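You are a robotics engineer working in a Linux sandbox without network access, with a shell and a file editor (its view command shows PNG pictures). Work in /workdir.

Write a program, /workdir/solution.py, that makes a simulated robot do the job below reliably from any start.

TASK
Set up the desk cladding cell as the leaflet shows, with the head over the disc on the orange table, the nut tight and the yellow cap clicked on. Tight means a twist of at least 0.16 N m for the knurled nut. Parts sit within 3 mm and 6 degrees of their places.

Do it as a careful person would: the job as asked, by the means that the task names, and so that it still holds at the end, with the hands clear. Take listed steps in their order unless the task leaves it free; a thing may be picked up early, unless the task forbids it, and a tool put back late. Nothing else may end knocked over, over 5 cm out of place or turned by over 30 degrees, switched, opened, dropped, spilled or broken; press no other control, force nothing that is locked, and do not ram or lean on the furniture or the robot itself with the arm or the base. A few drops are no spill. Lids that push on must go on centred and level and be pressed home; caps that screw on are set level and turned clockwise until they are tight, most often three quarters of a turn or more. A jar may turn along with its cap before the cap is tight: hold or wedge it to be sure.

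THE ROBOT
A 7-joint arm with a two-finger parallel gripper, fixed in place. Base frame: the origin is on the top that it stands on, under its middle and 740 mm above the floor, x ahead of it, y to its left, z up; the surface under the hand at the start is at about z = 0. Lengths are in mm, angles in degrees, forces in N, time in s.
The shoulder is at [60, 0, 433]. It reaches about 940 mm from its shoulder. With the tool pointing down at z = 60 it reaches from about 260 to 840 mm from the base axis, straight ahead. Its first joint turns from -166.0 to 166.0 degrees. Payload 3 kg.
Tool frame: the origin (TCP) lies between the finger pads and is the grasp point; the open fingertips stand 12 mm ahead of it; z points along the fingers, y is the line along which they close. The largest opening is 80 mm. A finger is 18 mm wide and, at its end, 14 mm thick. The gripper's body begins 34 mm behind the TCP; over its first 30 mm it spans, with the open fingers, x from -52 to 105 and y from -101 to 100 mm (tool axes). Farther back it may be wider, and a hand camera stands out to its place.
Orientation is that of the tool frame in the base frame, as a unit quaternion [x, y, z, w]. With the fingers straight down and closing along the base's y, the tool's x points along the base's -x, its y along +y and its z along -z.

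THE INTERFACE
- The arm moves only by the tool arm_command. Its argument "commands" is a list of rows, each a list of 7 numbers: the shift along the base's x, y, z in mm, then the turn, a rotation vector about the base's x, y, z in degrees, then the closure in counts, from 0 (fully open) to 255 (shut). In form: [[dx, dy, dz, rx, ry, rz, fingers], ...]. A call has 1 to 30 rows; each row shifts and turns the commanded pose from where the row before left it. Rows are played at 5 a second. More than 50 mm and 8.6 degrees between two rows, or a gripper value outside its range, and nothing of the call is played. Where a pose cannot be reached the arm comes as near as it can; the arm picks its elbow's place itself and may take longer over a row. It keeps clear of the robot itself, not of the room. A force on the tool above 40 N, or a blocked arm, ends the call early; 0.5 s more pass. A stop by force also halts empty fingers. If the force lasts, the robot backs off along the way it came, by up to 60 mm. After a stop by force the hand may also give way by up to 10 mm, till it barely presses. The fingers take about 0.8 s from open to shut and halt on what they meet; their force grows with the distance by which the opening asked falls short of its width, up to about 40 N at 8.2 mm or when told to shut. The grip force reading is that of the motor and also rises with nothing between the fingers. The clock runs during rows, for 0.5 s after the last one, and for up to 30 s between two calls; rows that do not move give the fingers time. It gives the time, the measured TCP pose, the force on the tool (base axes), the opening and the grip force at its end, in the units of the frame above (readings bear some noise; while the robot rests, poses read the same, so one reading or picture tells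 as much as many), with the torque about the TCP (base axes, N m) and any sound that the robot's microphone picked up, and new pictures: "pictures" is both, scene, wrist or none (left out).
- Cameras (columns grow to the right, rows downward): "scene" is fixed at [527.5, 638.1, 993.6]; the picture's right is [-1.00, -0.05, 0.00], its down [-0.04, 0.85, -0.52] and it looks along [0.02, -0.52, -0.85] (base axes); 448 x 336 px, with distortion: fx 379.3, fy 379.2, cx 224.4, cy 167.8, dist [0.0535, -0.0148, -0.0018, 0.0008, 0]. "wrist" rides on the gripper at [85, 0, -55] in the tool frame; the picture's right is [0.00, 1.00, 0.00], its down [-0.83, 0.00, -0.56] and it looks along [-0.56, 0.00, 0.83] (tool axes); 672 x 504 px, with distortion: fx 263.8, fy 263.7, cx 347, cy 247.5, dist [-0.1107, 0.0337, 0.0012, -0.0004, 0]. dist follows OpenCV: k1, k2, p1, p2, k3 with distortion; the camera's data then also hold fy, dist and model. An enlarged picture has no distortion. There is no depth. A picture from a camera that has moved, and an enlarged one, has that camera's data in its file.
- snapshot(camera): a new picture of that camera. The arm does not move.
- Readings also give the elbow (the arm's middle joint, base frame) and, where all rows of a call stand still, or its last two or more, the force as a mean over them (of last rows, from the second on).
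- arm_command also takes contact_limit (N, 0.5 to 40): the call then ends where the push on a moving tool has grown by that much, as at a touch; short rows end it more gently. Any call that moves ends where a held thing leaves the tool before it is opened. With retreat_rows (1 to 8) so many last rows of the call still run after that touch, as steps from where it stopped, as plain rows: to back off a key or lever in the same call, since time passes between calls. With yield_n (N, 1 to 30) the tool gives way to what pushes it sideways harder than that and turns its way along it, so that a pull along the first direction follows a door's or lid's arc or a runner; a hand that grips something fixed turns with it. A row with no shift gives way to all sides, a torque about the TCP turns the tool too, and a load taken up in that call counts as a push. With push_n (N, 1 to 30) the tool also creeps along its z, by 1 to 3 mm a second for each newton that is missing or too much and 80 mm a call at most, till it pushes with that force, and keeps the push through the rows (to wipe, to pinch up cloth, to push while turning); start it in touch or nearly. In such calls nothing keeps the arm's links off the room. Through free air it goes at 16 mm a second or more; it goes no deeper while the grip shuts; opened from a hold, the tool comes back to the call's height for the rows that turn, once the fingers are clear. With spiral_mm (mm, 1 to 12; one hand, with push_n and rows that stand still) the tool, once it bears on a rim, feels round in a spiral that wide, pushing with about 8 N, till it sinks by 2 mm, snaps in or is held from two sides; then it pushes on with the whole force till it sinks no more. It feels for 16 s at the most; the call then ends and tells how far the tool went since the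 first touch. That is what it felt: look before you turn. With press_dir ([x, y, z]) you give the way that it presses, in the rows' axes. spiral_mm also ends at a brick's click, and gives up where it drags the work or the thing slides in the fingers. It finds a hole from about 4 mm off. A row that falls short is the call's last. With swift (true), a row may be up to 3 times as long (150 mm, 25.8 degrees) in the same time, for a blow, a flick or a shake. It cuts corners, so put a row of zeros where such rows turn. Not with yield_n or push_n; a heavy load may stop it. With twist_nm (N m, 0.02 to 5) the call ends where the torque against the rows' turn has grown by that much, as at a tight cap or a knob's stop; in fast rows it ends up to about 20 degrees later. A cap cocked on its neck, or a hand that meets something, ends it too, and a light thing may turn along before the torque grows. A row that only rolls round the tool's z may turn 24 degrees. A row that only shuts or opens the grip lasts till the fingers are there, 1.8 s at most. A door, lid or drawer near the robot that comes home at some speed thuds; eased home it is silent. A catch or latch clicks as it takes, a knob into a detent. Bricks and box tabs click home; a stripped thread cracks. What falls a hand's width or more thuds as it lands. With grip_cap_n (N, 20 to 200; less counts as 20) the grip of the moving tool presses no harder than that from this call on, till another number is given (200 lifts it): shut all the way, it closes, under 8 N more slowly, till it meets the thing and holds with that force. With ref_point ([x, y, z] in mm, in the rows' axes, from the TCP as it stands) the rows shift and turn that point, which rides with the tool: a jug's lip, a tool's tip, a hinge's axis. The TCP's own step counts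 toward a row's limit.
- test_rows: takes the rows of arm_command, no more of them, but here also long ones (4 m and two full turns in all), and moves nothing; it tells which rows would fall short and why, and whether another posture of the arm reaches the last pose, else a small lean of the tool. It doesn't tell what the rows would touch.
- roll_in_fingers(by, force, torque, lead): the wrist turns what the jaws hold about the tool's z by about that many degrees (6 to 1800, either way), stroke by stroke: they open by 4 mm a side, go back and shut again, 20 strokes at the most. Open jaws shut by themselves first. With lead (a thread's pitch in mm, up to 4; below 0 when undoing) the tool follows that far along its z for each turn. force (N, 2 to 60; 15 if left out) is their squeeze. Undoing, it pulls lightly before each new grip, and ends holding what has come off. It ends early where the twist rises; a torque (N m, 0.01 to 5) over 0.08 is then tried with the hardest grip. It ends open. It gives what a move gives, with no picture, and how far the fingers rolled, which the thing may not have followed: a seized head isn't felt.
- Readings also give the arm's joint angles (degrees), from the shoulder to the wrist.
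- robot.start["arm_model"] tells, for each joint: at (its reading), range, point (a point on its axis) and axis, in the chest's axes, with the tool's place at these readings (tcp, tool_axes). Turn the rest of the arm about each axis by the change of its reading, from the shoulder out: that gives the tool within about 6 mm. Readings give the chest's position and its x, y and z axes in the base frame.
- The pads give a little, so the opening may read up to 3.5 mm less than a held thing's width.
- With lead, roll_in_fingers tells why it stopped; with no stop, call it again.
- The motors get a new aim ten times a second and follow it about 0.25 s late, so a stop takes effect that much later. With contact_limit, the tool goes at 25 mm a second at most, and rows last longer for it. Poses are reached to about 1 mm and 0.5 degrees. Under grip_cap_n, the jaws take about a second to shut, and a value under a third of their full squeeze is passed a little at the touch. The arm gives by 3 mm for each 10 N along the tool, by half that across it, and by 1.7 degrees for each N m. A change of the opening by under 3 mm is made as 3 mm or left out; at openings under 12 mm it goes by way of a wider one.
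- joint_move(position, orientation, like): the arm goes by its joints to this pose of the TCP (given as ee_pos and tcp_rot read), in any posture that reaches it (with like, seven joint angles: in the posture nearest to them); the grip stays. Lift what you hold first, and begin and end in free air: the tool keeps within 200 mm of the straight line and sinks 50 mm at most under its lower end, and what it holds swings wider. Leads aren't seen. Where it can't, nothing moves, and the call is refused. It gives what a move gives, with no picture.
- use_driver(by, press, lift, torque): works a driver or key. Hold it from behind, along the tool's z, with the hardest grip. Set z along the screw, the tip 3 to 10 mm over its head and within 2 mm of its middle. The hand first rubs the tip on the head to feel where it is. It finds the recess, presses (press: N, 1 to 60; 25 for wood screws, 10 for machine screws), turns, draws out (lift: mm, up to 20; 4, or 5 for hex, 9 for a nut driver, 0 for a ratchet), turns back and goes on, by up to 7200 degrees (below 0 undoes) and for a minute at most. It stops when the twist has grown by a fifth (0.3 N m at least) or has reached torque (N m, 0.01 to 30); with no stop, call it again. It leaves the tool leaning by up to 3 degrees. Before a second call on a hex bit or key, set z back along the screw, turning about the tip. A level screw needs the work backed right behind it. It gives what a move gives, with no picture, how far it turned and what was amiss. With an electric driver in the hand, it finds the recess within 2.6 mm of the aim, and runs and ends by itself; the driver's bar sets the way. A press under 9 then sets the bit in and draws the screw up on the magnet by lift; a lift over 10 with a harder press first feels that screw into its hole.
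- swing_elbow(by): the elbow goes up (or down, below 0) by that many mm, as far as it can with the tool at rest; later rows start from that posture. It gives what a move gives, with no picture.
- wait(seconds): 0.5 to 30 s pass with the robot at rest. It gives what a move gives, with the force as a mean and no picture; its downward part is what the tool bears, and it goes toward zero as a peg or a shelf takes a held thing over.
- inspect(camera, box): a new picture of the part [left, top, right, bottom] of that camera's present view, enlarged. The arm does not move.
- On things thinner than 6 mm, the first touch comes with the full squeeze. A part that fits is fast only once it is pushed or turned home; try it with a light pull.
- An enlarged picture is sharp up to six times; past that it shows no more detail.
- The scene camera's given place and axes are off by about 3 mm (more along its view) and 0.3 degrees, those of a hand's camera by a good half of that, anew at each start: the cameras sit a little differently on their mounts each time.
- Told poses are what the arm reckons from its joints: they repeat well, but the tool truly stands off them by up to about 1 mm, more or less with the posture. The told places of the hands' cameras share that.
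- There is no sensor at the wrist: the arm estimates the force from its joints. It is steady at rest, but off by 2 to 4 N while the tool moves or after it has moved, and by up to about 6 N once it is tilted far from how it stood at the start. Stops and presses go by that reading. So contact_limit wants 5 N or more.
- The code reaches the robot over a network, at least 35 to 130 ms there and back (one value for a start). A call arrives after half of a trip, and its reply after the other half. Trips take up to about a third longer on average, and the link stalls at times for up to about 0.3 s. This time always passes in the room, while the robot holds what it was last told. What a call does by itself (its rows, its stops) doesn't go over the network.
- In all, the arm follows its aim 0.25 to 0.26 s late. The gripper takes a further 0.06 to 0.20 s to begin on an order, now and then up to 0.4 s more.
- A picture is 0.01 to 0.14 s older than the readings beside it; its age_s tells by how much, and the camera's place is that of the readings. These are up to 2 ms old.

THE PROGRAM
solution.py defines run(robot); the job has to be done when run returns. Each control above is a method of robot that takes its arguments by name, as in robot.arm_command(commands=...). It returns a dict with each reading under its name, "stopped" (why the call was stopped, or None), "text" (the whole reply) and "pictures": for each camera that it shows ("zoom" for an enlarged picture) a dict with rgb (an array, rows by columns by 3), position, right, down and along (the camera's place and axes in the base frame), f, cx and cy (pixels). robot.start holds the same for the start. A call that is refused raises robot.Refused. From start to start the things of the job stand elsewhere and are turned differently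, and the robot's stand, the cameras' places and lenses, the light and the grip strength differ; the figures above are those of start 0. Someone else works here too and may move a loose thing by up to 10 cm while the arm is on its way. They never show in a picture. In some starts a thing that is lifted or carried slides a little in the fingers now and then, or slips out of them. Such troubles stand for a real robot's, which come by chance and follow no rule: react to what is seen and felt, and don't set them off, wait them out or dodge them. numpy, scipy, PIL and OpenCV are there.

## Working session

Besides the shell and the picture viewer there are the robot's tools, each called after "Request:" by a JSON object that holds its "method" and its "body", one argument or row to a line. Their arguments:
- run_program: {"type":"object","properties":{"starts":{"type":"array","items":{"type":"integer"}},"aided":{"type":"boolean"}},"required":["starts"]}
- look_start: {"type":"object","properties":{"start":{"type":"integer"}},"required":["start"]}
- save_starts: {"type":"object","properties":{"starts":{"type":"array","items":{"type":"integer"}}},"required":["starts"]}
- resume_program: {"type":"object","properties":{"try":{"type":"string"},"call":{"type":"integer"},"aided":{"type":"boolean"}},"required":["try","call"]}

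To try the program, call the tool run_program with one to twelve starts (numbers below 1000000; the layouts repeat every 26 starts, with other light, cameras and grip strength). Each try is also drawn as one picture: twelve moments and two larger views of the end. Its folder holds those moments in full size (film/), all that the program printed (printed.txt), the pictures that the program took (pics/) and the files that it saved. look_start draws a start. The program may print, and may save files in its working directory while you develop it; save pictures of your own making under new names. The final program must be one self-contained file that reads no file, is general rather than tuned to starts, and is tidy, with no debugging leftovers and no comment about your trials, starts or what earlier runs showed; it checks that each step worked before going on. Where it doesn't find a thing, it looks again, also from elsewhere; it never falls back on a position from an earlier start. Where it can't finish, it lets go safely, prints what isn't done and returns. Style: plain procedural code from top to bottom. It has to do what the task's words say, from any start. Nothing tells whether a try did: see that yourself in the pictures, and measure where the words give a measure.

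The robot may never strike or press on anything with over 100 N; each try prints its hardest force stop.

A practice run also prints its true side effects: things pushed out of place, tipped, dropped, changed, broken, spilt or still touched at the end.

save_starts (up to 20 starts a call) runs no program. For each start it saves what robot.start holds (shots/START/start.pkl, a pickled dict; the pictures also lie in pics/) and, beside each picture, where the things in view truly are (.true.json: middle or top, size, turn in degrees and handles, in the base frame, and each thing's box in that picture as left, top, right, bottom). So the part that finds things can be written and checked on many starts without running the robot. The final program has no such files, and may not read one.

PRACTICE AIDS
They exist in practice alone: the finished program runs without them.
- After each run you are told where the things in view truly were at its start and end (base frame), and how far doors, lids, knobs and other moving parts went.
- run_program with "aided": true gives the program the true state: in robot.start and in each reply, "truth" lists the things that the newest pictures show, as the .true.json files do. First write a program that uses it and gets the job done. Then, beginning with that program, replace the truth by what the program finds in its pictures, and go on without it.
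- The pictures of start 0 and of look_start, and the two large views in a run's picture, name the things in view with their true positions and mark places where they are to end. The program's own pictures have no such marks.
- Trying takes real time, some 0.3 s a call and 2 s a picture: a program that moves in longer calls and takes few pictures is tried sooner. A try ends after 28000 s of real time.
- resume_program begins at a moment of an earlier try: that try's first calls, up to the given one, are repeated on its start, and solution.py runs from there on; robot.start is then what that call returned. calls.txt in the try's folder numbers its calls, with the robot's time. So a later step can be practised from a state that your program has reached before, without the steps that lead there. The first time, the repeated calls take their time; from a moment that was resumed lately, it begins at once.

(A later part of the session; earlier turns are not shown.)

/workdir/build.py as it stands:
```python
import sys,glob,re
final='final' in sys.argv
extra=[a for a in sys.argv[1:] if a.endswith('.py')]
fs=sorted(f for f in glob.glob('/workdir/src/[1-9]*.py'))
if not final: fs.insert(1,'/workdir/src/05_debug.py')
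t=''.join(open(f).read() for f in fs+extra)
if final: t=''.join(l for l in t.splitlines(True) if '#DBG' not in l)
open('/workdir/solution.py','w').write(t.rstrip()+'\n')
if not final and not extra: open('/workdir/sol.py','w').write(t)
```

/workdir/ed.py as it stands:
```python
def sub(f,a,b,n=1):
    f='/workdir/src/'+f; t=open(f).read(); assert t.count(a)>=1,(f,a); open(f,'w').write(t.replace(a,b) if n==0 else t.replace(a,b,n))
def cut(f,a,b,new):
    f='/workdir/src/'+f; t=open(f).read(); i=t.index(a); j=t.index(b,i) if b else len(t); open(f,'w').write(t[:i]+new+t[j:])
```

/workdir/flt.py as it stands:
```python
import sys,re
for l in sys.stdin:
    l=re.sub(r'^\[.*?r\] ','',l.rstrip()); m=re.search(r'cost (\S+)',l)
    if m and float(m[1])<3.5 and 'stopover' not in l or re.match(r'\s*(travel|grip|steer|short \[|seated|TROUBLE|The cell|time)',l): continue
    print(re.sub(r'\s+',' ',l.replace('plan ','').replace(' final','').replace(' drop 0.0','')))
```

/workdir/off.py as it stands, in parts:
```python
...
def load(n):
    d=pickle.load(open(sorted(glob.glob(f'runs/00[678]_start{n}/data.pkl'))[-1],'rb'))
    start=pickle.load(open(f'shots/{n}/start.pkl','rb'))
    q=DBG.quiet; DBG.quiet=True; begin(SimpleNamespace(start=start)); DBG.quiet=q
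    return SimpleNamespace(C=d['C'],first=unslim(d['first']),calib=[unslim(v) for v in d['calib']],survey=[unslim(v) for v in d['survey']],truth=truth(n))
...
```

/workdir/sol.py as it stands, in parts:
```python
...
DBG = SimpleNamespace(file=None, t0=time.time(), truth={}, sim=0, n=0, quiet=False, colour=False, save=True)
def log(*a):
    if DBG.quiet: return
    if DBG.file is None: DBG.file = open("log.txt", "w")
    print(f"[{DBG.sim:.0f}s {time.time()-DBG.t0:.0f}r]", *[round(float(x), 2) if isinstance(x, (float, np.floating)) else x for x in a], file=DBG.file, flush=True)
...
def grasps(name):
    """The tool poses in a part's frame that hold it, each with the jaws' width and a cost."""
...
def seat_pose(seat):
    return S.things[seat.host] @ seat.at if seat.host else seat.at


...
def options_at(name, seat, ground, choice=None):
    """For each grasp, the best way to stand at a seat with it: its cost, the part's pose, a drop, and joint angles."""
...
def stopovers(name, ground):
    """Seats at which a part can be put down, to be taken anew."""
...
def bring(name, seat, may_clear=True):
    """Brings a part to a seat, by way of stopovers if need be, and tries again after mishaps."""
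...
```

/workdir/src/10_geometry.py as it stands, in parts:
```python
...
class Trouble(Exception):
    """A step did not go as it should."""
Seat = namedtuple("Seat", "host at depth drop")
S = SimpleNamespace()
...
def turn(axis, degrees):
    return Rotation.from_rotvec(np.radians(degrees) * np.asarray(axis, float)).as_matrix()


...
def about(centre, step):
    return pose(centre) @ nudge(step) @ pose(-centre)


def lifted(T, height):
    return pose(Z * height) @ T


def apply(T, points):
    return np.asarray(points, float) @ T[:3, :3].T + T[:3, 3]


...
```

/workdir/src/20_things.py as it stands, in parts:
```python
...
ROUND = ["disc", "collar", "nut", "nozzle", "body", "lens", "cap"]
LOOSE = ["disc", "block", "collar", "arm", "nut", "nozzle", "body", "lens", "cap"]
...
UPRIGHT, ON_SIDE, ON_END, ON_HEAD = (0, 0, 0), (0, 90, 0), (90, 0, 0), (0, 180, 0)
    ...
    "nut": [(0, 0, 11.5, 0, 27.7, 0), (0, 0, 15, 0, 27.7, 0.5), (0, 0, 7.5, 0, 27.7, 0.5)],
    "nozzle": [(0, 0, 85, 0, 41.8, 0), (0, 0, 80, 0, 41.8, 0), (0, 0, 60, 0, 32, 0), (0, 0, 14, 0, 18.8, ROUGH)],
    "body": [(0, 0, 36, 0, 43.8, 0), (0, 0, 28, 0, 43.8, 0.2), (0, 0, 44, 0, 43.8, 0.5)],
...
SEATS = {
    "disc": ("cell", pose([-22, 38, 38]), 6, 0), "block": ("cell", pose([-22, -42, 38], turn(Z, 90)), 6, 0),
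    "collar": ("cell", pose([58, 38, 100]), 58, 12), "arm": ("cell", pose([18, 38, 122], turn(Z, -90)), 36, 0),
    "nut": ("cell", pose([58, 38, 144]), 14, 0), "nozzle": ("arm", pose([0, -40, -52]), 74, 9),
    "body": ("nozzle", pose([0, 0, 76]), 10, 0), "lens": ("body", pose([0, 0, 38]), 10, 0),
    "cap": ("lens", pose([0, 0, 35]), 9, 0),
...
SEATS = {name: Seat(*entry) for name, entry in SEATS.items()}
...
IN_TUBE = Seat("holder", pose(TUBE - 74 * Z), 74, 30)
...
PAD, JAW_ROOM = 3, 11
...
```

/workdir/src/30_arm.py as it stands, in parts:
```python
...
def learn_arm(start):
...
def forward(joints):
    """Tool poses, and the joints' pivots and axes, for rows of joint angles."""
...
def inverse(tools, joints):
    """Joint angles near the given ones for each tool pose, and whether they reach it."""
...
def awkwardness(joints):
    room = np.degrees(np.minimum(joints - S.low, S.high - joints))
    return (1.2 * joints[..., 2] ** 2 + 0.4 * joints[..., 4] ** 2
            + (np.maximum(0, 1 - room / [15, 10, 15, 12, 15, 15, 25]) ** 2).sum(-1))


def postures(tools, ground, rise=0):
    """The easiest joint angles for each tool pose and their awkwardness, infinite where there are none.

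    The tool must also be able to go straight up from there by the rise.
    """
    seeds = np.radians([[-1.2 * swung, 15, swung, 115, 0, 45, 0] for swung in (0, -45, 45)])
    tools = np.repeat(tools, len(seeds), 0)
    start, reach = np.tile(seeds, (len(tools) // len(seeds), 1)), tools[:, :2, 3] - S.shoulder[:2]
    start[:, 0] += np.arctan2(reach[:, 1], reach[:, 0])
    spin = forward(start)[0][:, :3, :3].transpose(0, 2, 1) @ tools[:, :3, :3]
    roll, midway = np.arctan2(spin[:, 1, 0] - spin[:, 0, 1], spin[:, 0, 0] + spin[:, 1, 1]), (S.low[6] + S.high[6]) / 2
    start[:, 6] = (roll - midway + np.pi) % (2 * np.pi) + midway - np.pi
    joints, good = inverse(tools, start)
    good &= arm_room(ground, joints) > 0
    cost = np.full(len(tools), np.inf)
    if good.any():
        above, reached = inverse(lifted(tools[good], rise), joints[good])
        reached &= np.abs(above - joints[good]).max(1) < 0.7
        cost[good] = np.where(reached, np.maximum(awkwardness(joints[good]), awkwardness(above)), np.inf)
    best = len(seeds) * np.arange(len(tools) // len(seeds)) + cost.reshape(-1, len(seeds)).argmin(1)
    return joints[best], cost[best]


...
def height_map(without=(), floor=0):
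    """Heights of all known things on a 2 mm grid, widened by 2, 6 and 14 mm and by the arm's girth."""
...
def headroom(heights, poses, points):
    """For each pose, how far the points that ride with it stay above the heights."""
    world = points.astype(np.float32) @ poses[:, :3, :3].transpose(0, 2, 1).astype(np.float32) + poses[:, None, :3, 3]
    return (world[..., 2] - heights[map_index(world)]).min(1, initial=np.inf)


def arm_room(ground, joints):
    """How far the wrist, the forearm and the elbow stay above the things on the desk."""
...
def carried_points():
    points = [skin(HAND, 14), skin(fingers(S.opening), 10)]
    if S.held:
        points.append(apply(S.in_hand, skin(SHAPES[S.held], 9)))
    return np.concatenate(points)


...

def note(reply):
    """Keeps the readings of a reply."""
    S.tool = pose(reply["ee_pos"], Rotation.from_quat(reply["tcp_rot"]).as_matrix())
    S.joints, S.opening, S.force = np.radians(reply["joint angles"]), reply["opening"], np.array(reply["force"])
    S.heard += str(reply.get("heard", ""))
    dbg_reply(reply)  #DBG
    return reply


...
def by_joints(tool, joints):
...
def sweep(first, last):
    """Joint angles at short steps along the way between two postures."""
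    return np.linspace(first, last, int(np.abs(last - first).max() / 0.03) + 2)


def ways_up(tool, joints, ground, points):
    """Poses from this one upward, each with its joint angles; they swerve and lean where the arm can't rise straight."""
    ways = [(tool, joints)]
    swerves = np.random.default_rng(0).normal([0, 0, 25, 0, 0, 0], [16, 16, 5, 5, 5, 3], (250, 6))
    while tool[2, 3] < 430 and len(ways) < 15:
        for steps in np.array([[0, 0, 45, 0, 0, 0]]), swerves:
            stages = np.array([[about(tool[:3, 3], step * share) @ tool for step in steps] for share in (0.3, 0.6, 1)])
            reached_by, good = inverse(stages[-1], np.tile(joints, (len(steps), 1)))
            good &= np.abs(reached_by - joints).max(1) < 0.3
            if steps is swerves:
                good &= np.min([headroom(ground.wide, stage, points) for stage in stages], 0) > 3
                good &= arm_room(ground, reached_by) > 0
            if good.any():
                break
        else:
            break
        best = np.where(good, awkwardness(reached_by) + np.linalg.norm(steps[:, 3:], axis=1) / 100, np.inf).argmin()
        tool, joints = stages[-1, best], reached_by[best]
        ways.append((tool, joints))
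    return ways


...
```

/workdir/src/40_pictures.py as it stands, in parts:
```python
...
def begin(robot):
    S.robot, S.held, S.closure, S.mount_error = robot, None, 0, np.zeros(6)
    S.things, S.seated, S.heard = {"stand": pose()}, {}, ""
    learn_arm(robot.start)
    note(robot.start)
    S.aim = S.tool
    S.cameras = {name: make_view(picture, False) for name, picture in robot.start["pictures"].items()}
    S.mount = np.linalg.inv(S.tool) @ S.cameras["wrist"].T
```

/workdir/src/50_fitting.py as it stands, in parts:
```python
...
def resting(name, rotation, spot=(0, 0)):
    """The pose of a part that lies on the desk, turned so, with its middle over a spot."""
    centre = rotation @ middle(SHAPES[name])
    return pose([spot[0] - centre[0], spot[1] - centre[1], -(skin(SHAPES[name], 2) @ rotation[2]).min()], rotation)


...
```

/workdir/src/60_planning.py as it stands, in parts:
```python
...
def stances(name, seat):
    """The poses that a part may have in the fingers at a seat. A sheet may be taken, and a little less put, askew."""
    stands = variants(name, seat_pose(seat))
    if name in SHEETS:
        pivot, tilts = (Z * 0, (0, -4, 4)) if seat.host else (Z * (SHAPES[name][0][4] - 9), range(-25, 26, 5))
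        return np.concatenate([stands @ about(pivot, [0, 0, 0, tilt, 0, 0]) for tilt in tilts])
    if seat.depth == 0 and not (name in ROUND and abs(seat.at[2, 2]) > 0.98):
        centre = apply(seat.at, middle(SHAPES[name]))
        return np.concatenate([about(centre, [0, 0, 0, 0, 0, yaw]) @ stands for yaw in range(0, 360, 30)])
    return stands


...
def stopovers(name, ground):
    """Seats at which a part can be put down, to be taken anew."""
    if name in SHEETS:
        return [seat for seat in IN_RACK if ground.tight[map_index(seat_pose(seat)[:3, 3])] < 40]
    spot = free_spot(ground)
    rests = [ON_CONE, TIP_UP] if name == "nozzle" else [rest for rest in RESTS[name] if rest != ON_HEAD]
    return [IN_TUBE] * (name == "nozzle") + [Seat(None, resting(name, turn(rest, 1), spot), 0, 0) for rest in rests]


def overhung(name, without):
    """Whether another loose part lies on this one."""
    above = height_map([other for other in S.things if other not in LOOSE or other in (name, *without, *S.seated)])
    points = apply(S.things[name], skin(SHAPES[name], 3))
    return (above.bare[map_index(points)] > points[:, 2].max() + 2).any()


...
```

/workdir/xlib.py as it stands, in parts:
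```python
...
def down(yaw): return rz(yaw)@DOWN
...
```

```bash
cd /workdir; python3 - <<'EOF'
from ed import *
cut('30_arm.py','def ways_up',None,'''def straight_up(tool, joints):
    """Poses from this one upward, as far as the arm gets, each with its joint angles."""
    way = [(tool, joints)]
    while tool[2, 3] < 430:
        tool = lifted(tool, 45)
        (joints,), (good,) = inverse(tool[None], joints[None])
        if not good or np.abs(joints - way[-1][1]).max() > 0.35:
            break
        way.append((tool, joints))
    return way


def climb(way, ground, points):
    """A way that gets higher than the straight one, found by trying small swerves, leans and swings of the elbow."""
    ways = [way[:k + 1] for k in range(len(way))]
    for _ in range(40):
        ways.sort(key=lambda way: 30 * awkwardness(way[-1][1]) + 4 * len(way) - way[-1][0][2, 3])
        if ways[0][-1][0][2, 3] > 380:
            break
        parents = [ways[int(k) % len(ways)] for k in S.chance.exponential(12, 120)]
        steps = S.chance.normal([0, 0, 22, 0, 0, 0], [20, 20, 16, 5, 5, 4], (120, 6)) * S.chance.uniform(0.3, 1.3, (120, 1))
        tools = np.array([about(way[-1][0][:3, 3], step) @ way[-1][0] for way, step in zip(parents, steps)])
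        before = np.array([way[-1][1] for way in parents])
        after, good = inverse(tools, before + S.chance.normal(0, 0.12, before.shape))
        good &= (np.abs(after - before).max(1) < 0.4) & (arm_room(ground, after) > 0)
        for share in 1, 0.65, 0.3:
            between = forward(before[good] + share * (after - before)[good])[0]
            good[good] = headroom(ground.wide, between, points) > 4
        ways += [parents[k] + [(tools[k], after[k])] for k in np.flatnonzero(good)]
    return ways[0]


def crossing(ups, downs, ground, points):
    """The stops of the lowest clear way from the foot of one way up to the foot of another, or None."""
    cramped = arm_room(ground, S.joints[None])[0] <= 5
    for i, j in sorted(np.ndindex(len(ups), len(downs)), key=sum):
        path = sweep(ups[i][1], downs[j][1])
        poses, clear = forward(path)[0], arm_room(ground, path) > 5
        if clear[clear[:12].argmax() * cramped:].all() and headroom(ground.roomy, poses, points).min() > 18:
            length = np.linalg.norm(np.diff(poses[:, :3, 3], axis=0), axis=1).sum()
            between = np.linspace(0, len(path) - 1, int(length / 350) + 2)[1:-1].astype(int)
            log("travel", i, j, "to", downs[0][0][:3, 3], "q", np.degrees(downs[0][1]).round())  #DBG
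            return ups[1:i + 1] + [(poses[k], path[k]) for k in between] + downs[j::-1]


def travel(tool, joints, ground):
    """Goes by the joints to a pose in free air: up, across as low as is clear, and down."""
    points, ends = carried_points(), (straight_up(S.tool, S.joints), straight_up(tool, joints))
    stops = crossing(*ends, ground, points)
    for _ in range(3):
        log("climbing") if not stops else 0  #DBG
        stops = stops or crossing(*[climb(way, ground, points) for way in ends], ground, points)
    if not stops:
        raise Trouble("there is no clear way for the arm")
    for stop in stops:
        by_joints(*stop)
''')
sub('30_arm.py','''    note(reply)
    S.aim = tool if''','''    note(reply)
    log("   posture off", np.degrees(S.joints - joints).round()) if np.abs(S.joints - joints).max() > 0.06 else 0  #DBG
    S.aim = tool if''')
sub('40_pictures.py','''    learn_arm(robot.start)''','''    S.chance = np.random.default_rng(0)
    learn_arm(robot.start)''')
cut('30_arm.py','    seeds = np.radians','    tools = np.repeat','''    seeds = np.radians([[-1.2 * swung, 15, swung, 115, 0, 45, 0] for swung in (0, -45, 45)]
                       + [[0, 20, 0, 150, flipped, 0, 0] for flipped in (-140, 140)])
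''')
EOF
python3 build.py; sed -i 's/|time)/)/' flt.py; (python3 fake.py 5 9 11 14 > tmp/a.txt 2>&1 &  python3 fake.py 19 15 2 12 > tmp/b.txt 2>&1; wait); cat tmp/a.txt tmp/b.txt | python3 flt.py | cut -c1-150 | head -70; grep -A1 climbing tmp/a.txt tmp/b.txt | grep travel | cut -c1-150
```

```text
== start 5
nozzle to holder cost 6.81 1.88 4.94 grip [ 0. 0. 80.] leans [42, 60] askew [0, 0] drop 7.69
climbing
climbing
panel 1 to plate cost 3.62 0.4 0.26 grip [ 60. 0. 121.] leans [10, 10] askew [0, 0]
guard to plate cost 5.43 0.91 2.76 grip [30. 0. 48.] leans [0, 0] askew [0, 0] drop 11.4
climbing
climbing
time 87
== start 9
climbing
panel 1 to plate cost 4.2 0.97 0.44 grip [ 70. 0. 107.] leans [10, 10] askew [0, 0]
panel 2 to plate cost 4.6 1.56 1.84 grip [-30. 0. 107.] leans [20, 20] askew [0, 0]
climbing
climbing
guard to plate cost 5.55 2.38 2.01 grip [20. 0. 43.] leans [0, 0] askew [0, 0]
climbing
climbing
time 75
== start 11
climbing
guard to plate cost 4.64 0.65 3.18 grip [20. 0. 34.] leans [0, 0] askew [0, 0]
climbing
climbing
time 69
== start 14
climbing
climbing
climbing
time 60
== start 19
climbing
climbing
climbing
climbing
guard to plate cost 7.29 0.3 4.03 grip [-60. 0. 48.] leans [0, 0] askew [0, 0] drop 11.4
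climbing
climbing
time 82
== start 15
panel 1 to plate cost 3.63 0.41 0.26 grip [-60. 0. 121.] leans [10, 10] askew [0, 0]
guard to plate cost 5.47 0.94 2.78 grip [30. 0. 48.] leans [0, 0] askew [0, 0] drop 11.4
climbing
climbing
time 76
== start 2
climbing
climbing
time 64
== start 12
arm to None stopover cost 9.0 0.0 0.0 grip [ 0. -57.9 13. ] leans [0, 0] askew [0, 0]
nut to None stopover cost 5.69 0.6 0.59 grip [ 0. 0. 15.] leans [20, 20] askew [0, 0]
panel 1 to plate cost 3.5 0.36 0.34 grip [ 70. 0. 107.] leans [10, 10] askew [0, 0]
climbing
climbing
time 68
tmp/a.txt-[0s 10r] travel 0 5 to [287.59 207.95 115.  ] q [ 45.  18.   8. 165.  45.  -3. -82.]
tmp/a.txt-[0s 14r] travel 2 1 to [418.6  653.22  91.96] q [  61.   63.   -0.   70.   -0.   47. -164.]
tmp/a.txt-[0s 86r] travel 1 9 to [211.59 219.95 125.  ] q [  65.   15.  -24.  170.  -58.   -7. -170.]
tmp/a.txt-[0s 87r] travel 6 0 to [260.93 297.3  404.36] q [ 62. -29.   0. 151. -17.  64. -64.]
tmp/a.txt-[0s 89r] travel 0 2 to [238.1  256.85 115.  ] q [ 60.  18.   6. 164.  44.  -3. -68.]
tmp/a.txt-[0s 136r] travel 0 1 to [276.62  70.95 108.82] q [ 13.  13.   6. 170.  17.  17.   1.]
tmp/a.txt-[0s 146r] travel 1 0 to [287.39 -41.02 185.6 ] q [  -9.   -3.    1.  166.   -6.   47. -183.]
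tmp/a.txt-[0s 161r] travel 2 8 to [162.04 278.65 120.  ] q [  63.   17.   -7.  165.  -60.   -2. -155.]
tmp/a.txt-[0s 162r] travel 4 0 to [211.5  344.99 404.85] q [ 72. -24.   0. 147. -15.  66. -55.]
tmp/a.txt-[0s 167r] travel 3 1 to [553. -98.  92.] q [-11.  33.  -0. 133.   0.  14. -11.]
tmp/a.txt-[0s 231r] travel 1 11 to [313.58  13.39 111.  ] q [  30.   24.  -40.  169.  -62.  -17. -172.]
tmp/a.txt-[0s 231r] travel 7 0 to [395.62  24.85 404.31] q [ 10. -35.   2. 156. -17.  63. -70.]
tmp/a.txt-[0s 236r] travel 2 0 to [672. 285.  92.] q [  25.   51.    0.   93.    0.   35. -129.]
tmp/a.txt-[0s 291r] travel 2 7 to [341.5   42.31 125.  ] q [   9.   14.  -13.  169.  -48.   -4. -180.]
tmp/a.txt-[0s 292r] travel 5 0 to [431.19  60.42 404.64] q [ 16. -26.   0. 149. -17.  63. -66.]
tmp/b.txt-[0s 2r] travel 1 3 to [288. 189. 114.] q [ 37.  18.  13. 167.  44.  -6. -39.]
tmp/b.txt-[0s 4r] travel 3 0 to [283. 306.  91.] q [ 54.  25.   0. 155.   0.  -0. -14.]
tmp/b.txt-[0s 4r] travel 1 5 to [288. 109. 115.] q [  -0.   22.   39.  170.   63.  -15. -115.]
tmp/b.txt-[0s 7r] travel 3 1 to [ 76.2  309.48  91.95] q [  82.   21.    6.  161.   11.    7. -171.]
tmp/b.txt-[0s 81r] travel 3 8 to [212.  91. 125.] q [   5.   15.    5.  167. -138.    2.   59.]
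tmp/b.txt-[0s 82r] travel 6 0 to [310.8  218.55 403.93] q [ 46. -30.   1. 151. -11.  71. -39.]
tmp/b.txt-[0s 157r] travel 2 10 to [210.87 219.44 125.  ] q [  66.   15.  -25.  170.  -59.   -7. -170.]
tmp/b.txt-[0s 158r] travel 8 0 to [261.11 297.33 404.32] q [ 62. -29.   0. 151. -17.  64. -64.]
tmp/b.txt-[0s 221r] travel 2 5 to [ 219.92 -211.15  125.  ] q [-64.  15.  26. 170.  61.  -8.  80.]
tmp/b.txt-[0s 221r] travel 4 0 to [ 202.52 -355.15  404.13] q [-74. -23.  -0. 145.  15.  66.  54.]
tmp/b.txt-[0s 289r] travel 3 6 to [390.41 160.67 124.95] q [  19.   20.   -0.  162.  -22.  -12. -185.]
tmp/b.txt-[0s 289r] travel 2 0 to [420.96 145.58 404.77] q [ 27. -29.   0. 153. -19.  52. -96.]
```

```bash
cd /workdir; cat > t12.py <<'EOF'
from off import *
DBG.quiet=True; n=int(sys.argv[1])
start=pickle.load(open(f'shots/{n}/start.pkl','rb')); begin(SimpleNamespace(start=start))
S.things=pickle.load(open(f'tmp/things{n}.pkl','rb'))
for o in LOOSE[:5]: S.things[o]=seat_pose(SEATS[o])
g=height_map(['nozzle']); H,W,C=grasps('nozzle')
seats=[Seat(None,S.things['nozzle'],20,0),SEATS['nozzle']]+stopovers('nozzle',g)+[Seat(None,seat_pose(IN_TUBE),74,0)]
O=[options_at('nozzle',s,g) for s in seats]
print('z lean | src arm tube cone tipup tubesrc')
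for k in range(len(H)):
    c=[o.cost[k] for o in O]
    if np.isfinite(c).any(): print(round(apply(H[k],PAD*Z)[2]), round(np.degrees(np.arctan2(-H[k][0,2],-H[k][2,2]))), np.round(c,1))
EOF
python3 t12.py 8 | awk 'NR==1 || $2>=0' | head -70
```

```text
z lean | src arm tube cone tipup tubesrc
85 0 [inf  0. inf inf inf inf]
85 10 [inf 0.3 0.3 inf inf inf]
85 20 [inf 0.8 0.8 inf inf inf]
85 30 [inf 1.3 1.3 inf inf inf]
85 40 [inf  2.  2. inf inf inf]
85 50 [inf 2.7 3.1 1.  inf inf]
85 60 [inf 3.5 4.1 0.5 inf inf]
85 70 [inf inf inf 0.2 1.2 inf]
85 80 [inf inf inf 0.1 0.7 inf]
85 90 [inf inf inf 0.3 0.3 inf]
85 100 [inf inf inf 0.7 0.  inf]
85 110 [inf inf inf 1.2 0.2 inf]
85 120 [inf inf inf 1.9 0.5 inf]
80 0 [inf 0.4 inf inf inf inf]
80 10 [inf 0.8 0.8 inf inf inf]
80 20 [inf 1.3 1.3 inf inf inf]
80 30 [inf 1.8 1.8 inf inf inf]
80 40 [inf 2.5 2.5 inf inf inf]
80 50 [inf 3.2 3.6 1.  inf inf]
80 60 [inf 4.  4.6 0.5 inf inf]
80 70 [inf inf inf 0.2 1.2 inf]
80 80 [inf inf inf 0.1 0.7 inf]
80 90 [inf inf inf 0.3 0.3 inf]
80 100 [inf inf inf 0.7 0.  inf]
80 110 [inf inf inf 1.2 0.2 inf]
80 120 [inf inf inf 1.9 0.5 inf]
60 10 [inf inf 2.8 inf inf inf]
60 20 [inf inf 3.3 inf inf inf]
60 30 [inf inf 3.8 inf inf inf]
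60 50 [inf inf 5.6 0.9 inf inf]
60 60 [inf inf 6.6 0.5 inf inf]
60 70 [inf inf inf 0.2 1.2 inf]
60 80 [inf inf inf 0.1 0.7 inf]
60 90 [inf inf inf 0.3 0.3 inf]
60 100 [inf inf inf 0.7 0.  inf]
60 110 [inf inf inf 1.2 0.2 inf]
60 120 [inf inf inf 1.9 0.5 inf]
60 130 [inf inf inf 2.8 1.  inf]
14 70 [inf inf inf inf 1.2 inf]
14 80 [inf inf inf inf 0.7 inf]
14 90 [inf inf inf inf 0.3 inf]
14 100 [inf inf inf inf  0. inf]
14 110 [inf inf inf inf 0.2 inf]
14 120 [inf inf inf inf 0.5 inf]
14 130 [3.6 inf inf inf 1.  inf]
14 140 [1.7 inf inf inf 1.6 inf]
14 150 [1.1 inf inf inf 2.4 inf]
14 160 [0.6 inf inf inf 3.3 inf]
14 170 [0.2 inf inf inf inf inf]
14 180 [1.2 inf inf inf inf inf]
```

```bash
cd /workdir; python3 - <<'EOF'
from ed import *
cut('60_planning.py','    if seat.depth == 0 and not (name','    return stands\n','')
cut('60_planning.py','    return [IN_TUBE] *','def overhung','''    turns = [turn(Z, yaw) @ turn(rest, 1) for rest in rests for yaw in range(0, 1 if name in ROUND and rest == UPRIGHT else 360, 45)]
    return [IN_TUBE] * (name == "nozzle") + [Seat(None, resting(name, rotation, spot), 0, 0) for rotation in turns]


''')
sub('20_things.py','(0, 0, 80, 0, 41.8, 0), ','(0, 0, 80, 0, 41.8, 0), (0, 0, 88, 0, 41.8, 0.6),\n               ')
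EOF
python3 build.py; sed -i 's/|The cell/|The cell|climbing/' flt.py; (python3 fake.py 4 5 3 7 10 16 > tmp/a.txt 2>&1 &  python3 fake.py 8 12 13 18 17 > tmp/b.txt 2>&1; wait); cat tmp/a.txt tmp/b.txt | python3 flt.py | cut -c1-150 | head -70
```

```text
== start 4
push nozzle [360.03 558.59 16. ] [360.03 634.59 16. ] 90 0 0
push nozzle [360.03 558.59 16. ] [360.03 634.59 16. ] 90 0 0
nozzle to None stopover cost 8.96 1.25 0.05 grip [ 0. 0. 60.] leans [2, 3] askew [0, 0]
nozzle to arm cost 3.66 0.96 2.7 grip [ 0. 0. 85.] leans [27, 50] askew [0, 0] drop 3.08
time 78
== start 5
nozzle to holder cost 6.81 1.88 4.94 grip [ 0. 0. 80.] leans [42, 60] askew [0, 0] drop 7.69
panel 1 to plate cost 3.62 0.4 0.26 grip [ 60. 0. 121.] leans [10, 10] askew [0, 0]
guard to plate cost 5.43 0.91 2.76 grip [30. 0. 48.] leans [0, 0] askew [0, 0] drop 11.4
time 80
== start 3
arm to None stopover cost 9.13 0.13 0.0 grip [ 0. -57.9 13. ] leans [1, 0] askew [0, 0]
lens to body cost 4.13 2.46 1.67 grip [ 0. 0. 27.] leans [40, 40] askew [0, 0]
time 70
== start 7
nut to None stopover cost 4.99 0.25 0.24 grip [ 0. 0. 15.] leans [10, 10] askew [0, 0]
panel 3 to plate cost 9.05 6.23 0.26 grip [-50. 0. 121.] leans [27, 10] askew [25, 0]
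time 82
== start 10
panel 2 to plate cost 3.65 2.64 0.24 grip [-10. 0. 116.] leans [14, 10] askew [10, 0]
panel 3 to plate cost 9.34 6.12 0.26 grip [-60. 0. 121.] leans [27, 10] askew [25, 0]
time 74
== start 16
time 58
== start 8
arm to None stopover cost 9.0 0.0 0.0 grip [ 0. -57.9 13. ] leans [0, 0] askew [0, 0]
nozzle to None stopover cost 18.15 1.68 1.79 grip [ 0. 0. 14.] leans [40, 38] askew [0, 0]
nozzle to holder cost 5.69 2.83 2.86 grip [ 0. 0. 85.] leans [52, 50] askew [0, 0] drop 3.08
time 85
== start 12
arm to None stopover cost 9.0 0.0 0.0 grip [ 0. -57.9 13. ] leans [0, 0] askew [0, 0]
nut to None stopover cost 5.69 0.6 0.59 grip [ 0. 0. 15.] leans [20, 20] askew [0, 0]
panel 1 to plate cost 3.5 0.36 0.34 grip [ 70. 0. 107.] leans [10, 10] askew [0, 0]
time 72
== start 13
nut to None stopover cost 6.46 1.36 0.59 grip [ 0. 0. 15.] leans [20, 20] askew [0, 0]
push cap [379.49 722. 16.74] [275.49 722. 16.74] 270 -5 78
push cap [379.49 722. 16.74] [275.49 722. 16.74] 270 -5 78
time 79
== start 18
nut to None stopover cost 4.97 0.24 0.24 grip [ 0. 0. 15.] leans [10, 10] askew [0, 0]
cap to lens cost 6.83 3.16 2.87 grip [ 0. 0. 15.] leans [40, 40] askew [0, 0]
time 68
== start 17
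arm to cell cost 3.68 1.7 0.38 grip [ 0. -30. 13.] leans [10, 10] askew [0, 0]
cap to lens cost 4.09 1.5 1.79 grip [ 0. 0. 15.] leans [20, 20] askew [0, 0]
time 63
```

Request:
{"method": "run_program", "body": {
  "starts": [0,1,3,4,5,7,8,19],
  "aided": true
}}

```text
start 0: the program ran to its end; ended at 727 s after 355 calls; force stops 1, the hardest at 40 N; side effects: none; picture: runs/012_start0/film.png
truly, at the start (base frame, mm): workpiece disc middle [571.0, 160.0, 9.0], turned 64.0 degrees; small die block middle [788.0, 310.0, 12.0], turned 57.0 degrees; height collar middle [670.0, -109.0, 11.0], turned 56.0 degrees; head arm middle [667.0, 284.0, 11.0], turned 40.0 degrees; powder nozzle middle [588.0, -25.0, 43.0], turned -173.0 degrees; head body middle [483.0, 335.0, 24.0], turned 131.0 degrees; lens barrel middle [663.0, 83.0, 26.0], turned -135.0 degrees; green screen panel middle [277.0, -182.0, 69.0], turned -45.0 degrees; green screen panel middle [238.0, -222.0, 69.0], turned -45.0 degrees; green screen panel middle [317.0, -143.0, 69.0], turned -45.0 degrees; gold spatter guard middle [356.0, -103.0, 32.0], turned -45.0 degrees; knurled nut middle [580.0, 247.0, 8.0], turned -36.0 degrees; yellow dust cap middle [367.0, 295.0, 8.0], turned 176.0 degrees
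truly, at the end (base frame, mm): workpiece disc middle [478.0, 70.0, 47.0], turned -31.0 degrees; small die block middle [421.0, 14.0, 50.0], turned 46.0 degrees; head arm middle [506.0, 43.0, 132.0], turned -135.0 degrees; powder nozzle middle [479.0, 71.0, 111.0], turned -114.0 degrees; head body middle [478.0, 71.0, 168.0], turned 161.0 degrees; lens barrel middle [478.0, 71.0, 204.0], turned 16.0 degrees; green screen panel middle [534.0, -39.0, 71.0], turned -135.0 degrees; green screen panel middle [392.0, -46.0, 71.0], turned -45.0 degrees; green screen panel middle [541.0, 103.0, 71.0], turned -45.0 degrees; gold spatter guard middle [401.0, 101.0, 41.0], turned -135.0 degrees; knurled nut middle [535.0, 14.0, 152.0], turned 175.0 degrees; yellow dust cap middle [477.0, 72.0, 226.0], turned -12.0 degrees
The cell is set up.

start 1: the program ran to its end; ended at 881 s after 473 calls; force stops 7, the hardest at 43 N; side effects: none; picture: runs/012_start1/film.png
truly, at the start (base frame, mm): workpiece disc middle [106.0, 526.0, 9.0], turned 58.0 degrees; small die block middle [166.0, 404.0, 12.0], turned -18.0 degrees; height collar middle [271.0, 735.0, 11.0], turned -81.0 degrees; head arm middle [259.0, 460.0, 11.0], turned -162.0 degrees; powder nozzle middle [462.0, 307.0, 43.0], turned 43.0 degrees; head body middle [476.0, 436.0, 24.0], turned -37.0 degrees; lens barrel middle [380.0, 694.0, 22.0], turned -90.0 degrees; green screen panel middle [325.0, -33.0, 69.0], turned 0.0 degrees; green screen panel middle [325.0, -89.0, 69.0], turned 0.0 degrees; green screen panel middle [325.0, 23.0, 69.0], turned 0.0 degrees; gold spatter guard middle [325.0, 79.0, 32.0], turned 0.0 degrees; knurled nut middle [339.0, 474.0, 8.0], turned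 155.0 degrees; yellow dust cap middle [305.0, 619.0, 8.0], turned -91.0 degrees; leaflet middle [625.0, 579.0, 133.0], turned -92.0 degrees
truly, at the end (base frame, mm): workpiece disc middle [288.0, 288.0, 47.0], turned -93.0 degrees; small die block middle [288.0, 208.0, 50.0], turned -90.0 degrees; height collar middle [369.0, 288.0, 111.0], turned -147.0 degrees; head arm middle [328.0, 288.0, 132.0], turned -90.0 degrees; powder nozzle middle [288.0, 289.0, 111.0], turned 71.0 degrees; head body middle [286.0, 288.0, 168.0], turned 119.0 degrees; lens barrel middle [285.0, 288.0, 204.0], turned -106.0 degrees; green screen panel middle [325.0, -33.0, 69.0], turned 0.0 degrees; green screen panel middle [325.0, -89.0, 69.0], turned 0.0 degrees; green screen panel middle [325.0, 23.0, 69.0], turned 0.0 degrees; gold spatter guard middle [325.0, 79.0, 32.0], turned 0.0 degrees; knurled nut middle [368.0, 288.0, 152.0], turned 101.0 degrees; yellow dust cap middle [285.0, 288.0, 226.0], turned -17.0 degrees
Trying again: the lens has slid in the fingers
Trying again: the arm stopped 10 mm short: None
Trying again: the cap does not sit right
Trying again: the cap does not sit right
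Trying again: the cap does not sit right
Trying again: the arm stopped 11 mm short: None
Trying again: the cap does not sit right
Trying again: the arm stopped 11 mm short: None
Trying again: the cap does not sit right
Trying again: the cap does not sit right
Trying again: the arm stopped 10 mm short: None
Trying again: the cap does not sit right
Trying again: the cap does not sit right
Gave up: the cap could not be put in its place
Not done: cap, panel 1, panel 2, panel 3, guard

start 3: the program ran to its end; ended at 917 s after 487 calls; force stops 10, the hardest at 46 N; side effects: none; picture: runs/012_start3/film.png
truly, at the start (base frame, mm): workpiece disc middle [555.0, -174.0, 9.0], turned -176.0 degrees; small die block middle [667.0, -84.0, 12.0], turned -57.0 degrees; height collar middle [731.0, -162.0, 11.0], turned -32.0 degrees; head arm middle [428.0, -120.0, 11.0], turned -93.0 degrees; powder nozzle middle [539.0, -283.0, 43.0], turned -115.0 degrees; head body middle [328.0, -430.0, 24.0], turned 70.0 degrees; lens barrel middle [867.0, -267.0, 22.0], turned -162.0 degrees; green screen panel middle [117.0, -275.0, 69.0], turned -90.0 degrees; green screen panel middle [61.0, -275.0, 69.0], turned -90.0 degrees; green screen panel middle [173.0, -275.0, 69.0], turned -90.0 degrees; gold spatter guard middle [229.0, -275.0, 32.0], turned -90.0 degrees; knurled nut middle [717.0, -251.0, 8.0], turned -90.0 degrees; yellow dust cap middle [653.0, -233.0, 8.0], turned 71.0 degrees
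truly, at the end (base frame, mm): workpiece disc middle [439.0, -238.0, 47.0], turned 81.0 degrees; small die block middle [358.0, -238.0, 50.0], turned 180.0 degrees; head arm middle [439.0, -278.0, 132.0], turned 179.0 degrees; powder nozzle middle [439.0, -239.0, 112.0], turned 67.0 degrees; head body middle [440.0, -238.0, 169.0], turned 102.0 degrees; lens barrel middle [441.0, -238.0, 205.0], turned 130.0 degrees; green screen panel middle [117.0, -275.0, 69.0], turned -90.0 degrees; green screen panel middle [61.0, -275.0, 69.0], turned -90.0 degrees; green screen panel middle [173.0, -275.0, 69.0], turned -90.0 degrees; gold spatter guard middle [229.0, -275.0, 32.0], turned -90.0 degrees; knurled nut middle [438.0, -318.0, 152.0], turned -109.0 degrees; yellow dust cap middle [441.0, -237.0, 226.0], turned -146.0 degrees
Trying again: the arm stopped 11 mm short: None
Trying again: the cap does not sit right
Trying again: the cap does not sit right
Trying again: the cap does not sit right
Trying again: the cap does not sit right
Trying again: the cap does not sit right
Trying again: the cap does not sit right
Trying again: the cap does not sit right
Trying again: the cap does not sit right
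Trying again: the cap does not sit right
Trying again: the arm stopped 11 mm short: None
Trying again: the cap does not sit right
Gave up: the cap could not be put in its place
Not done: cap, panel 1, panel 2, panel 3, guard

start 4: the program ran to its end; ended at 431 s after 149 calls; force stops 0; side effects: none; picture: runs/012_start4/film.png
truly, at the start (base frame, mm): workpiece disc middle [305.0, 498.0, 9.0], turned 34.0 degrees; small die block middle [477.0, 367.0, 12.0], turned 119.0 degrees; height collar middle [125.0, 364.0, 11.0], turned 143.0 degrees; head arm middle [282.0, 659.0, 11.0], turned 4.0 degrees; powder nozzle middle [359.0, 629.0, 13.0], turned -149.0 degrees; head body middle [38.0, 522.0, 24.0], turned -136.0 degrees; lens barrel middle [192.0, 567.0, 22.0], turned 162.0 degrees; green screen panel middle [325.0, 67.0, 69.0], turned 0.0 degrees; green screen panel middle [325.0, 11.0, 69.0], turned 0.0 degrees; green screen panel middle [325.0, 123.0, 69.0], turned 0.0 degrees; gold spatter guard middle [325.0, 179.0, 32.0], turned 0.0 degrees; knurled nut middle [471.0, 550.0, 8.0], turned -153.0 degrees; yellow dust cap middle [137.0, 635.0, 8.0], turned 147.0 degrees
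truly, at the end (base frame, mm): workpiece disc middle [288.0, 388.0, 47.0], turned 76.0 degrees; small die block middle [288.0, 308.0, 50.0], turned 90.0 degrees; head arm middle [328.0, 389.0, 133.0], turned -91.0 degrees; powder nozzle middle [359.0, 629.0, 13.0], turned -149.0 degrees; head body middle [38.0, 522.0, 24.0], turned -136.0 degrees; lens barrel middle [192.0, 567.0, 22.0], turned 162.0 degrees; green screen panel middle [325.0, 67.0, 69.0], turned 0.0 degrees; green screen panel middle [325.0, 11.0, 69.0], turned 0.0 degrees; green screen panel middle [325.0, 123.0, 69.0], turned 0.0 degrees; gold spatter guard middle [325.0, 179.0, 32.0], turned 0.0 degrees; knurled nut middle [368.0, 388.0, 152.0], turned -17.0 degrees; yellow dust cap middle [137.0, 635.0, 8.0], turned 147.0 degrees
Trying again: there is no way to take the nozzle
Trying again: there is no way to take the nozzle
Trying again: there is no way to take the nozzle
Trying again: there is no way to take the nozzle
Trying again: there is no way to take the nozzle
Trying again: there is no way to take the nozzle
Trying again: there is no way to take the nozzle
Trying again: there is no way to take the nozzle
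Trying again: there is no way to take the nozzle
Trying again: there is no way to take the nozzle
Trying again: there is no way to take the nozzle
Trying again: there is no way to take the nozzle
Gave up: the nozzle could not be put in its place
Not done: nozzle, body, lens, cap, panel 1, panel 2, panel 3, guard

start 5: the program ran to its end; ended at 835 s after 386 calls; force stops 0; side effects: none; picture: runs/012_start5/film.png
truly, at the start (base frame, mm): workpiece disc middle [349.0, 721.0, 9.0], turned 84.0 degrees; small die block middle [251.0, 421.0, 12.0], turned 82.0 degrees; height collar middle [419.0, 654.0, 11.0], turned 0.0 degrees; head arm middle [284.0, 589.0, 11.0], turned 90.0 degrees; powder nozzle middle [303.0, 426.0, 28.0], turned 82.0 degrees; head body middle [86.0, 432.0, 24.0], turned 47.0 degrees; lens barrel middle [523.0, 287.0, 22.0], turned 135.0 degrees; green screen panel middle [325.0, -33.0, 69.0], turned 0.0 degrees; green screen panel middle [325.0, -89.0, 69.0], turned 0.0 degrees; green screen panel middle [325.0, 23.0, 69.0], turned 0.0 degrees; gold spatter guard middle [325.0, 79.0, 32.0], turned 0.0 degrees; knurled nut middle [159.0, 408.0, 8.0], turned -88.0 degrees; yellow dust cap middle [266.0, 528.0, 8.0], turned -77.0 degrees
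truly, at the end (base frame, mm): workpiece disc middle [288.0, 288.0, 47.0], turned -124.0 degrees; small die block middle [288.0, 208.0, 50.0], turned 90.0 degrees; height collar middle [368.0, 289.0, 111.0], turned -45.0 degrees; head arm middle [328.0, 288.0, 132.0], turned -90.0 degrees; powder nozzle middle [289.0, 289.0, 111.0], turned 60.0 degrees; head body middle [288.0, 289.0, 168.0], turned 33.0 degrees; lens barrel middle [287.0, 289.0, 204.0], turned 71.0 degrees; green screen panel middle [325.0, -33.0, 69.0], turned 0.0 degrees; green screen panel middle [325.0, -89.0, 69.0], turned 0.0 degrees; green screen panel middle [324.0, 20.0, 69.0], turned 0.0 degrees; gold spatter guard middle [325.0, 79.0, 32.0], turned 0.0 degrees; knurled nut middle [368.0, 288.0, 152.0], turned -17.0 degrees; yellow dust cap middle [286.0, 289.0, 226.0], turned 174.0 degrees
Trying again: the arm can't go there: it found no way there; nothing moved
Trying again: the arm can't go there: it found no way there; nothing moved
Trying again: the nozzle has slid in the fingers
Trying again: the panel 1 does not go in
Trying again: the panel 1 does not go in
Trying again: the panel 1 does not go in
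Trying again: the panel 1 does not go in
Trying again: the panel 1 is not where it was
Gave up: the panel 1 is nowhere to be seen
Not done: panel 1, panel 2, panel 3, guard

start 7: the program ran to its end; ended at 204 s after 113 calls; force stops 0; side effects: none; picture: runs/012_start7/film.png
truly, at the start (base frame, mm): workpiece disc middle [395.0, 307.0, 9.0], turned -160.0 degrees; small die block middle [285.0, 51.0, 12.0], turned -67.0 degrees; height collar middle [271.0, 240.0, 11.0], turned 69.0 degrees; head arm middle [39.0, 431.0, 11.0], turned -105.0 degrees; powder nozzle middle [120.0, 273.0, 43.0], turned -131.0 degrees; head body middle [406.0, 138.0, 24.0], turned 43.0 degrees; lens barrel middle [370.0, 467.0, 22.0], turned 67.0 degrees; green screen panel middle [833.0, 325.0, 69.0], turned 90.0 degrees; green screen panel middle [889.0, 325.0, 69.0], turned 90.0 degrees; green screen panel middle [777.0, 325.0, 69.0], turned 90.0 degrees; gold spatter guard middle [721.0, 325.0, 32.0], turned 90.0 degrees; knurled nut middle [195.0, 307.0, 8.0], turned -24.0 degrees; yellow dust cap middle [144.0, 438.0, 8.0], turned 173.0 degrees
truly, at the end (base frame, mm): workpiece disc middle [512.0, 288.0, 47.0], turned -10.0 degrees; small die block middle [275.0, 39.0, 12.0], turned -66.0 degrees; height collar middle [271.0, 240.0, 11.0], turned 69.0 degrees; head arm middle [39.0, 431.0, 11.0], turned -105.0 degrees; powder nozzle middle [120.0, 273.0, 43.0], turned -131.0 degrees; head body middle [406.0, 138.0, 24.0], turned 43.0 degrees; lens barrel middle [370.0, 467.0, 22.0], turned 67.0 degrees; green screen panel middle [833.0, 325.0, 69.0], turned 90.0 degrees; green screen panel middle [889.0, 325.0, 69.0], turned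 90.0 degrees; green screen panel middle [777.0, 325.0, 69.0], turned 90.0 degrees; gold spatter guard middle [721.0, 325.0, 32.0], turned 90.0 degrees; knurled nut middle [195.0, 307.0, 8.0], turned -24.0 degrees; yellow dust cap middle [144.0, 438.0, 8.0], turned 173.0 degrees
Trying again: the arm can't go there: it found no way there; nothing moved
Trying again: the arm can't go there: it found no way there; nothing moved
Trying again: the arm can't go there: it found no way there; nothing moved
Trying again: the arm can't go there: it found no way there; nothing moved
Trying again: the arm can't go there: it found no way there; nothing moved
Trying again: the arm can't go there: it found no way there; nothing moved
Trying again: the arm can't go there: it found no way there; nothing moved
Trying again: the arm can't go there: it found no way there; nothing moved
Trying again: the arm can't go there: it found no way there; nothing moved
Trying again: the arm can't go there: it found no way there; nothing moved
Trying again: the arm can't go there: it found no way there; nothing moved
Trying again: the arm can't go there: it found no way there; nothing moved
Gave up: the block could not be put in its place
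Trying again: the arm can't go there: it found no way there; nothing moved
Trying again: the arm can't go there: it found no way there; nothing moved
Trying again: the arm can't go there: it found no way there; nothing moved
Trying again: the arm can't go there: it found no way there; nothing moved
Trying again: the arm can't go there: it found no way there; nothing moved
Trying again: the arm can't go there: it found no way there; nothing moved
Trying again: the arm can't go there: it found no way there; nothing moved
Trying again: the arm can't go there: it found no way there; nothing moved
Trying again: the arm can't go there: it found no way there; nothing moved
Trying again: the arm can't go there: it found no way there; nothing moved
Trying again: the arm can't go there: it found no way there; nothing moved
Trying again: the arm can't go there: it found no way there; nothing moved
Not done: block, collar, arm, nut, nozzle, body, lens, cap, panel 1, panel 2, panel 3, guard

start 8: the program ran to its end; ended at 636 s after 248 calls; force stops 1, the hardest at 40 N; side effects: cell nozzle on the floor; picture: runs/012_start8/film.png
truly, at the start (base frame, mm): workpiece disc middle [655.0, 485.0, 9.0], turned 45.0 degrees; small die block middle [644.0, 303.0, 12.0], turned 6.0 degrees; height collar middle [422.0, 330.0, 11.0], turned 133.0 degrees; head arm middle [737.0, 245.0, 11.0], turned -42.0 degrees; powder nozzle middle [672.0, 46.0, 43.0], turned -137.0 degrees; head body middle [824.0, 154.0, 24.0], turned 68.0 degrees; lens barrel middle [411.0, 222.0, 22.0], turned -129.0 degrees; green screen panel middle [348.0, -112.0, 69.0], turned -45.0 degrees; green screen panel middle [308.0, -151.0, 69.0], turned -45.0 degrees; green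 screen panel middle [388.0, -72.0, 69.0], turned -45.0 degrees; gold spatter guard middle [427.0, -32.0, 32.0], turned -45.0 degrees; knurled nut middle [628.0, 9.0, 8.0], turned 49.0 degrees; yellow dust cap middle [483.0, 301.0, 8.0], turned 97.0 degrees
truly, at the end (base frame, mm): workpiece disc middle [549.0, 142.0, 47.0], turned 30.0 degrees; small die block middle [492.0, 85.0, 50.0], turned 45.0 degrees; height collar middle [606.0, 85.0, 111.0], turned 106.0 degrees; head arm middle [577.0, 113.0, 133.0], turned -135.0 degrees; powder nozzle middle [-315.0, 939.0, -726.0], turned 170.0 degrees; head body middle [824.0, 154.0, 24.0], turned 68.0 degrees; lens barrel middle [411.0, 222.0, 22.0], turned -129.0 degrees; green screen panel middle [348.0, -112.0, 69.0], turned -45.0 degrees; green screen panel middle [308.0, -151.0, 69.0], turned -45.0 degrees; green screen panel middle [388.0, -72.0, 69.0], turned -45.0 degrees; gold spatter guard middle [427.0, -32.0, 32.0], turned -45.0 degrees; knurled nut middle [605.0, 85.0, 152.0], turned 116.0 degrees; yellow dust cap middle [483.0, 301.0, 8.0], turned 97.0 degrees
Trying again: the nozzle slipped in the fingers
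Trying again: the nozzle is nowhere to be seen
Gave up: the nozzle is nowhere to be seen
Not done: nozzle, body, lens, cap, panel 1, panel 2, panel 3, guard

start 19: the program ran to its end; ended at 536 s after 246 calls; force stops 0; side effects: none; picture: runs/012_start19/film.png
truly, at the start (base frame, mm): workpiece disc middle [420.0, 580.0, 9.0], turned -30.0 degrees; small die block middle [283.0, 306.0, 12.0], turned -112.0 degrees; height collar middle [76.0, 309.0, 11.0], turned 97.0 degrees; head arm middle [282.0, 480.0, 11.0], turned -10.0 degrees; powder nozzle middle [476.0, 336.0, 43.0], turned 1.0 degrees; head body middle [193.0, 339.0, 24.0], turned -61.0 degrees; lens barrel middle [111.0, 400.0, 22.0], turned -65.0 degrees; green screen panel middle [325.0, -133.0, 69.0], turned 0.0 degrees; green screen panel middle [325.0, -189.0, 69.0], turned 0.0 degrees; green screen panel middle [325.0, -77.0, 69.0], turned 0.0 degrees; gold spatter guard middle [325.0, -21.0, 32.0], turned 0.0 degrees; knurled nut middle [160.0, 597.0, 8.0], turned 151.0 degrees; yellow dust cap middle [494.0, 352.0, 8.0], turned -131.0 degrees; leaflet middle [624.0, 440.0, 133.0], turned -90.0 degrees
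truly, at the end (base frame, mm): workpiece disc middle [288.0, 188.0, 47.0], turned -121.0 degrees; small die block middle [288.0, 108.0, 50.0], turned -90.0 degrees; height collar middle [369.0, 188.0, 111.0], turned 41.0 degrees; head arm middle [328.0, 188.0, 132.0], turned -90.0 degrees; powder nozzle middle [289.0, 188.0, 111.0], turned 16.0 degrees; head body middle [288.0, 188.0, 168.0], turned -79.0 degrees; lens barrel middle [288.0, 188.0, 204.0], turned -98.0 degrees; green screen panel middle [325.0, -133.0, 69.0], turned 0.0 degrees; green screen panel middle [325.0, -189.0, 69.0], turned 0.0 degrees; green screen panel middle [325.0, -77.0, 69.0], turned 0.0 degrees; gold spatter guard middle [325.0, -21.0, 32.0], turned 0.0 degrees; knurled nut middle [368.0, 188.0, 152.0], turned 42.0 degrees; yellow dust cap middle [287.0, 188.0, 226.0], turned 77.0 degrees
Trying again: the arm stopped 6 mm short: None
Trying again: there is no clear way for the arm
Trying again: there is no clear way for the arm
Trying again: there is no clear way for the arm
Trying again: there is no clear way for the arm
Trying again: there is no clear way for the arm
Trying again: there is no clear way for the arm
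Trying again: there is no clear way for the arm
Trying again: there is no clear way for the arm
Trying again: there is no clear way for the arm
Trying again: there is no clear way for the arm
Trying again: there is no clear way for the arm
Gave up: the cap could not be put in its place
Not done: cap, panel 1, panel 2, panel 3, guard
```

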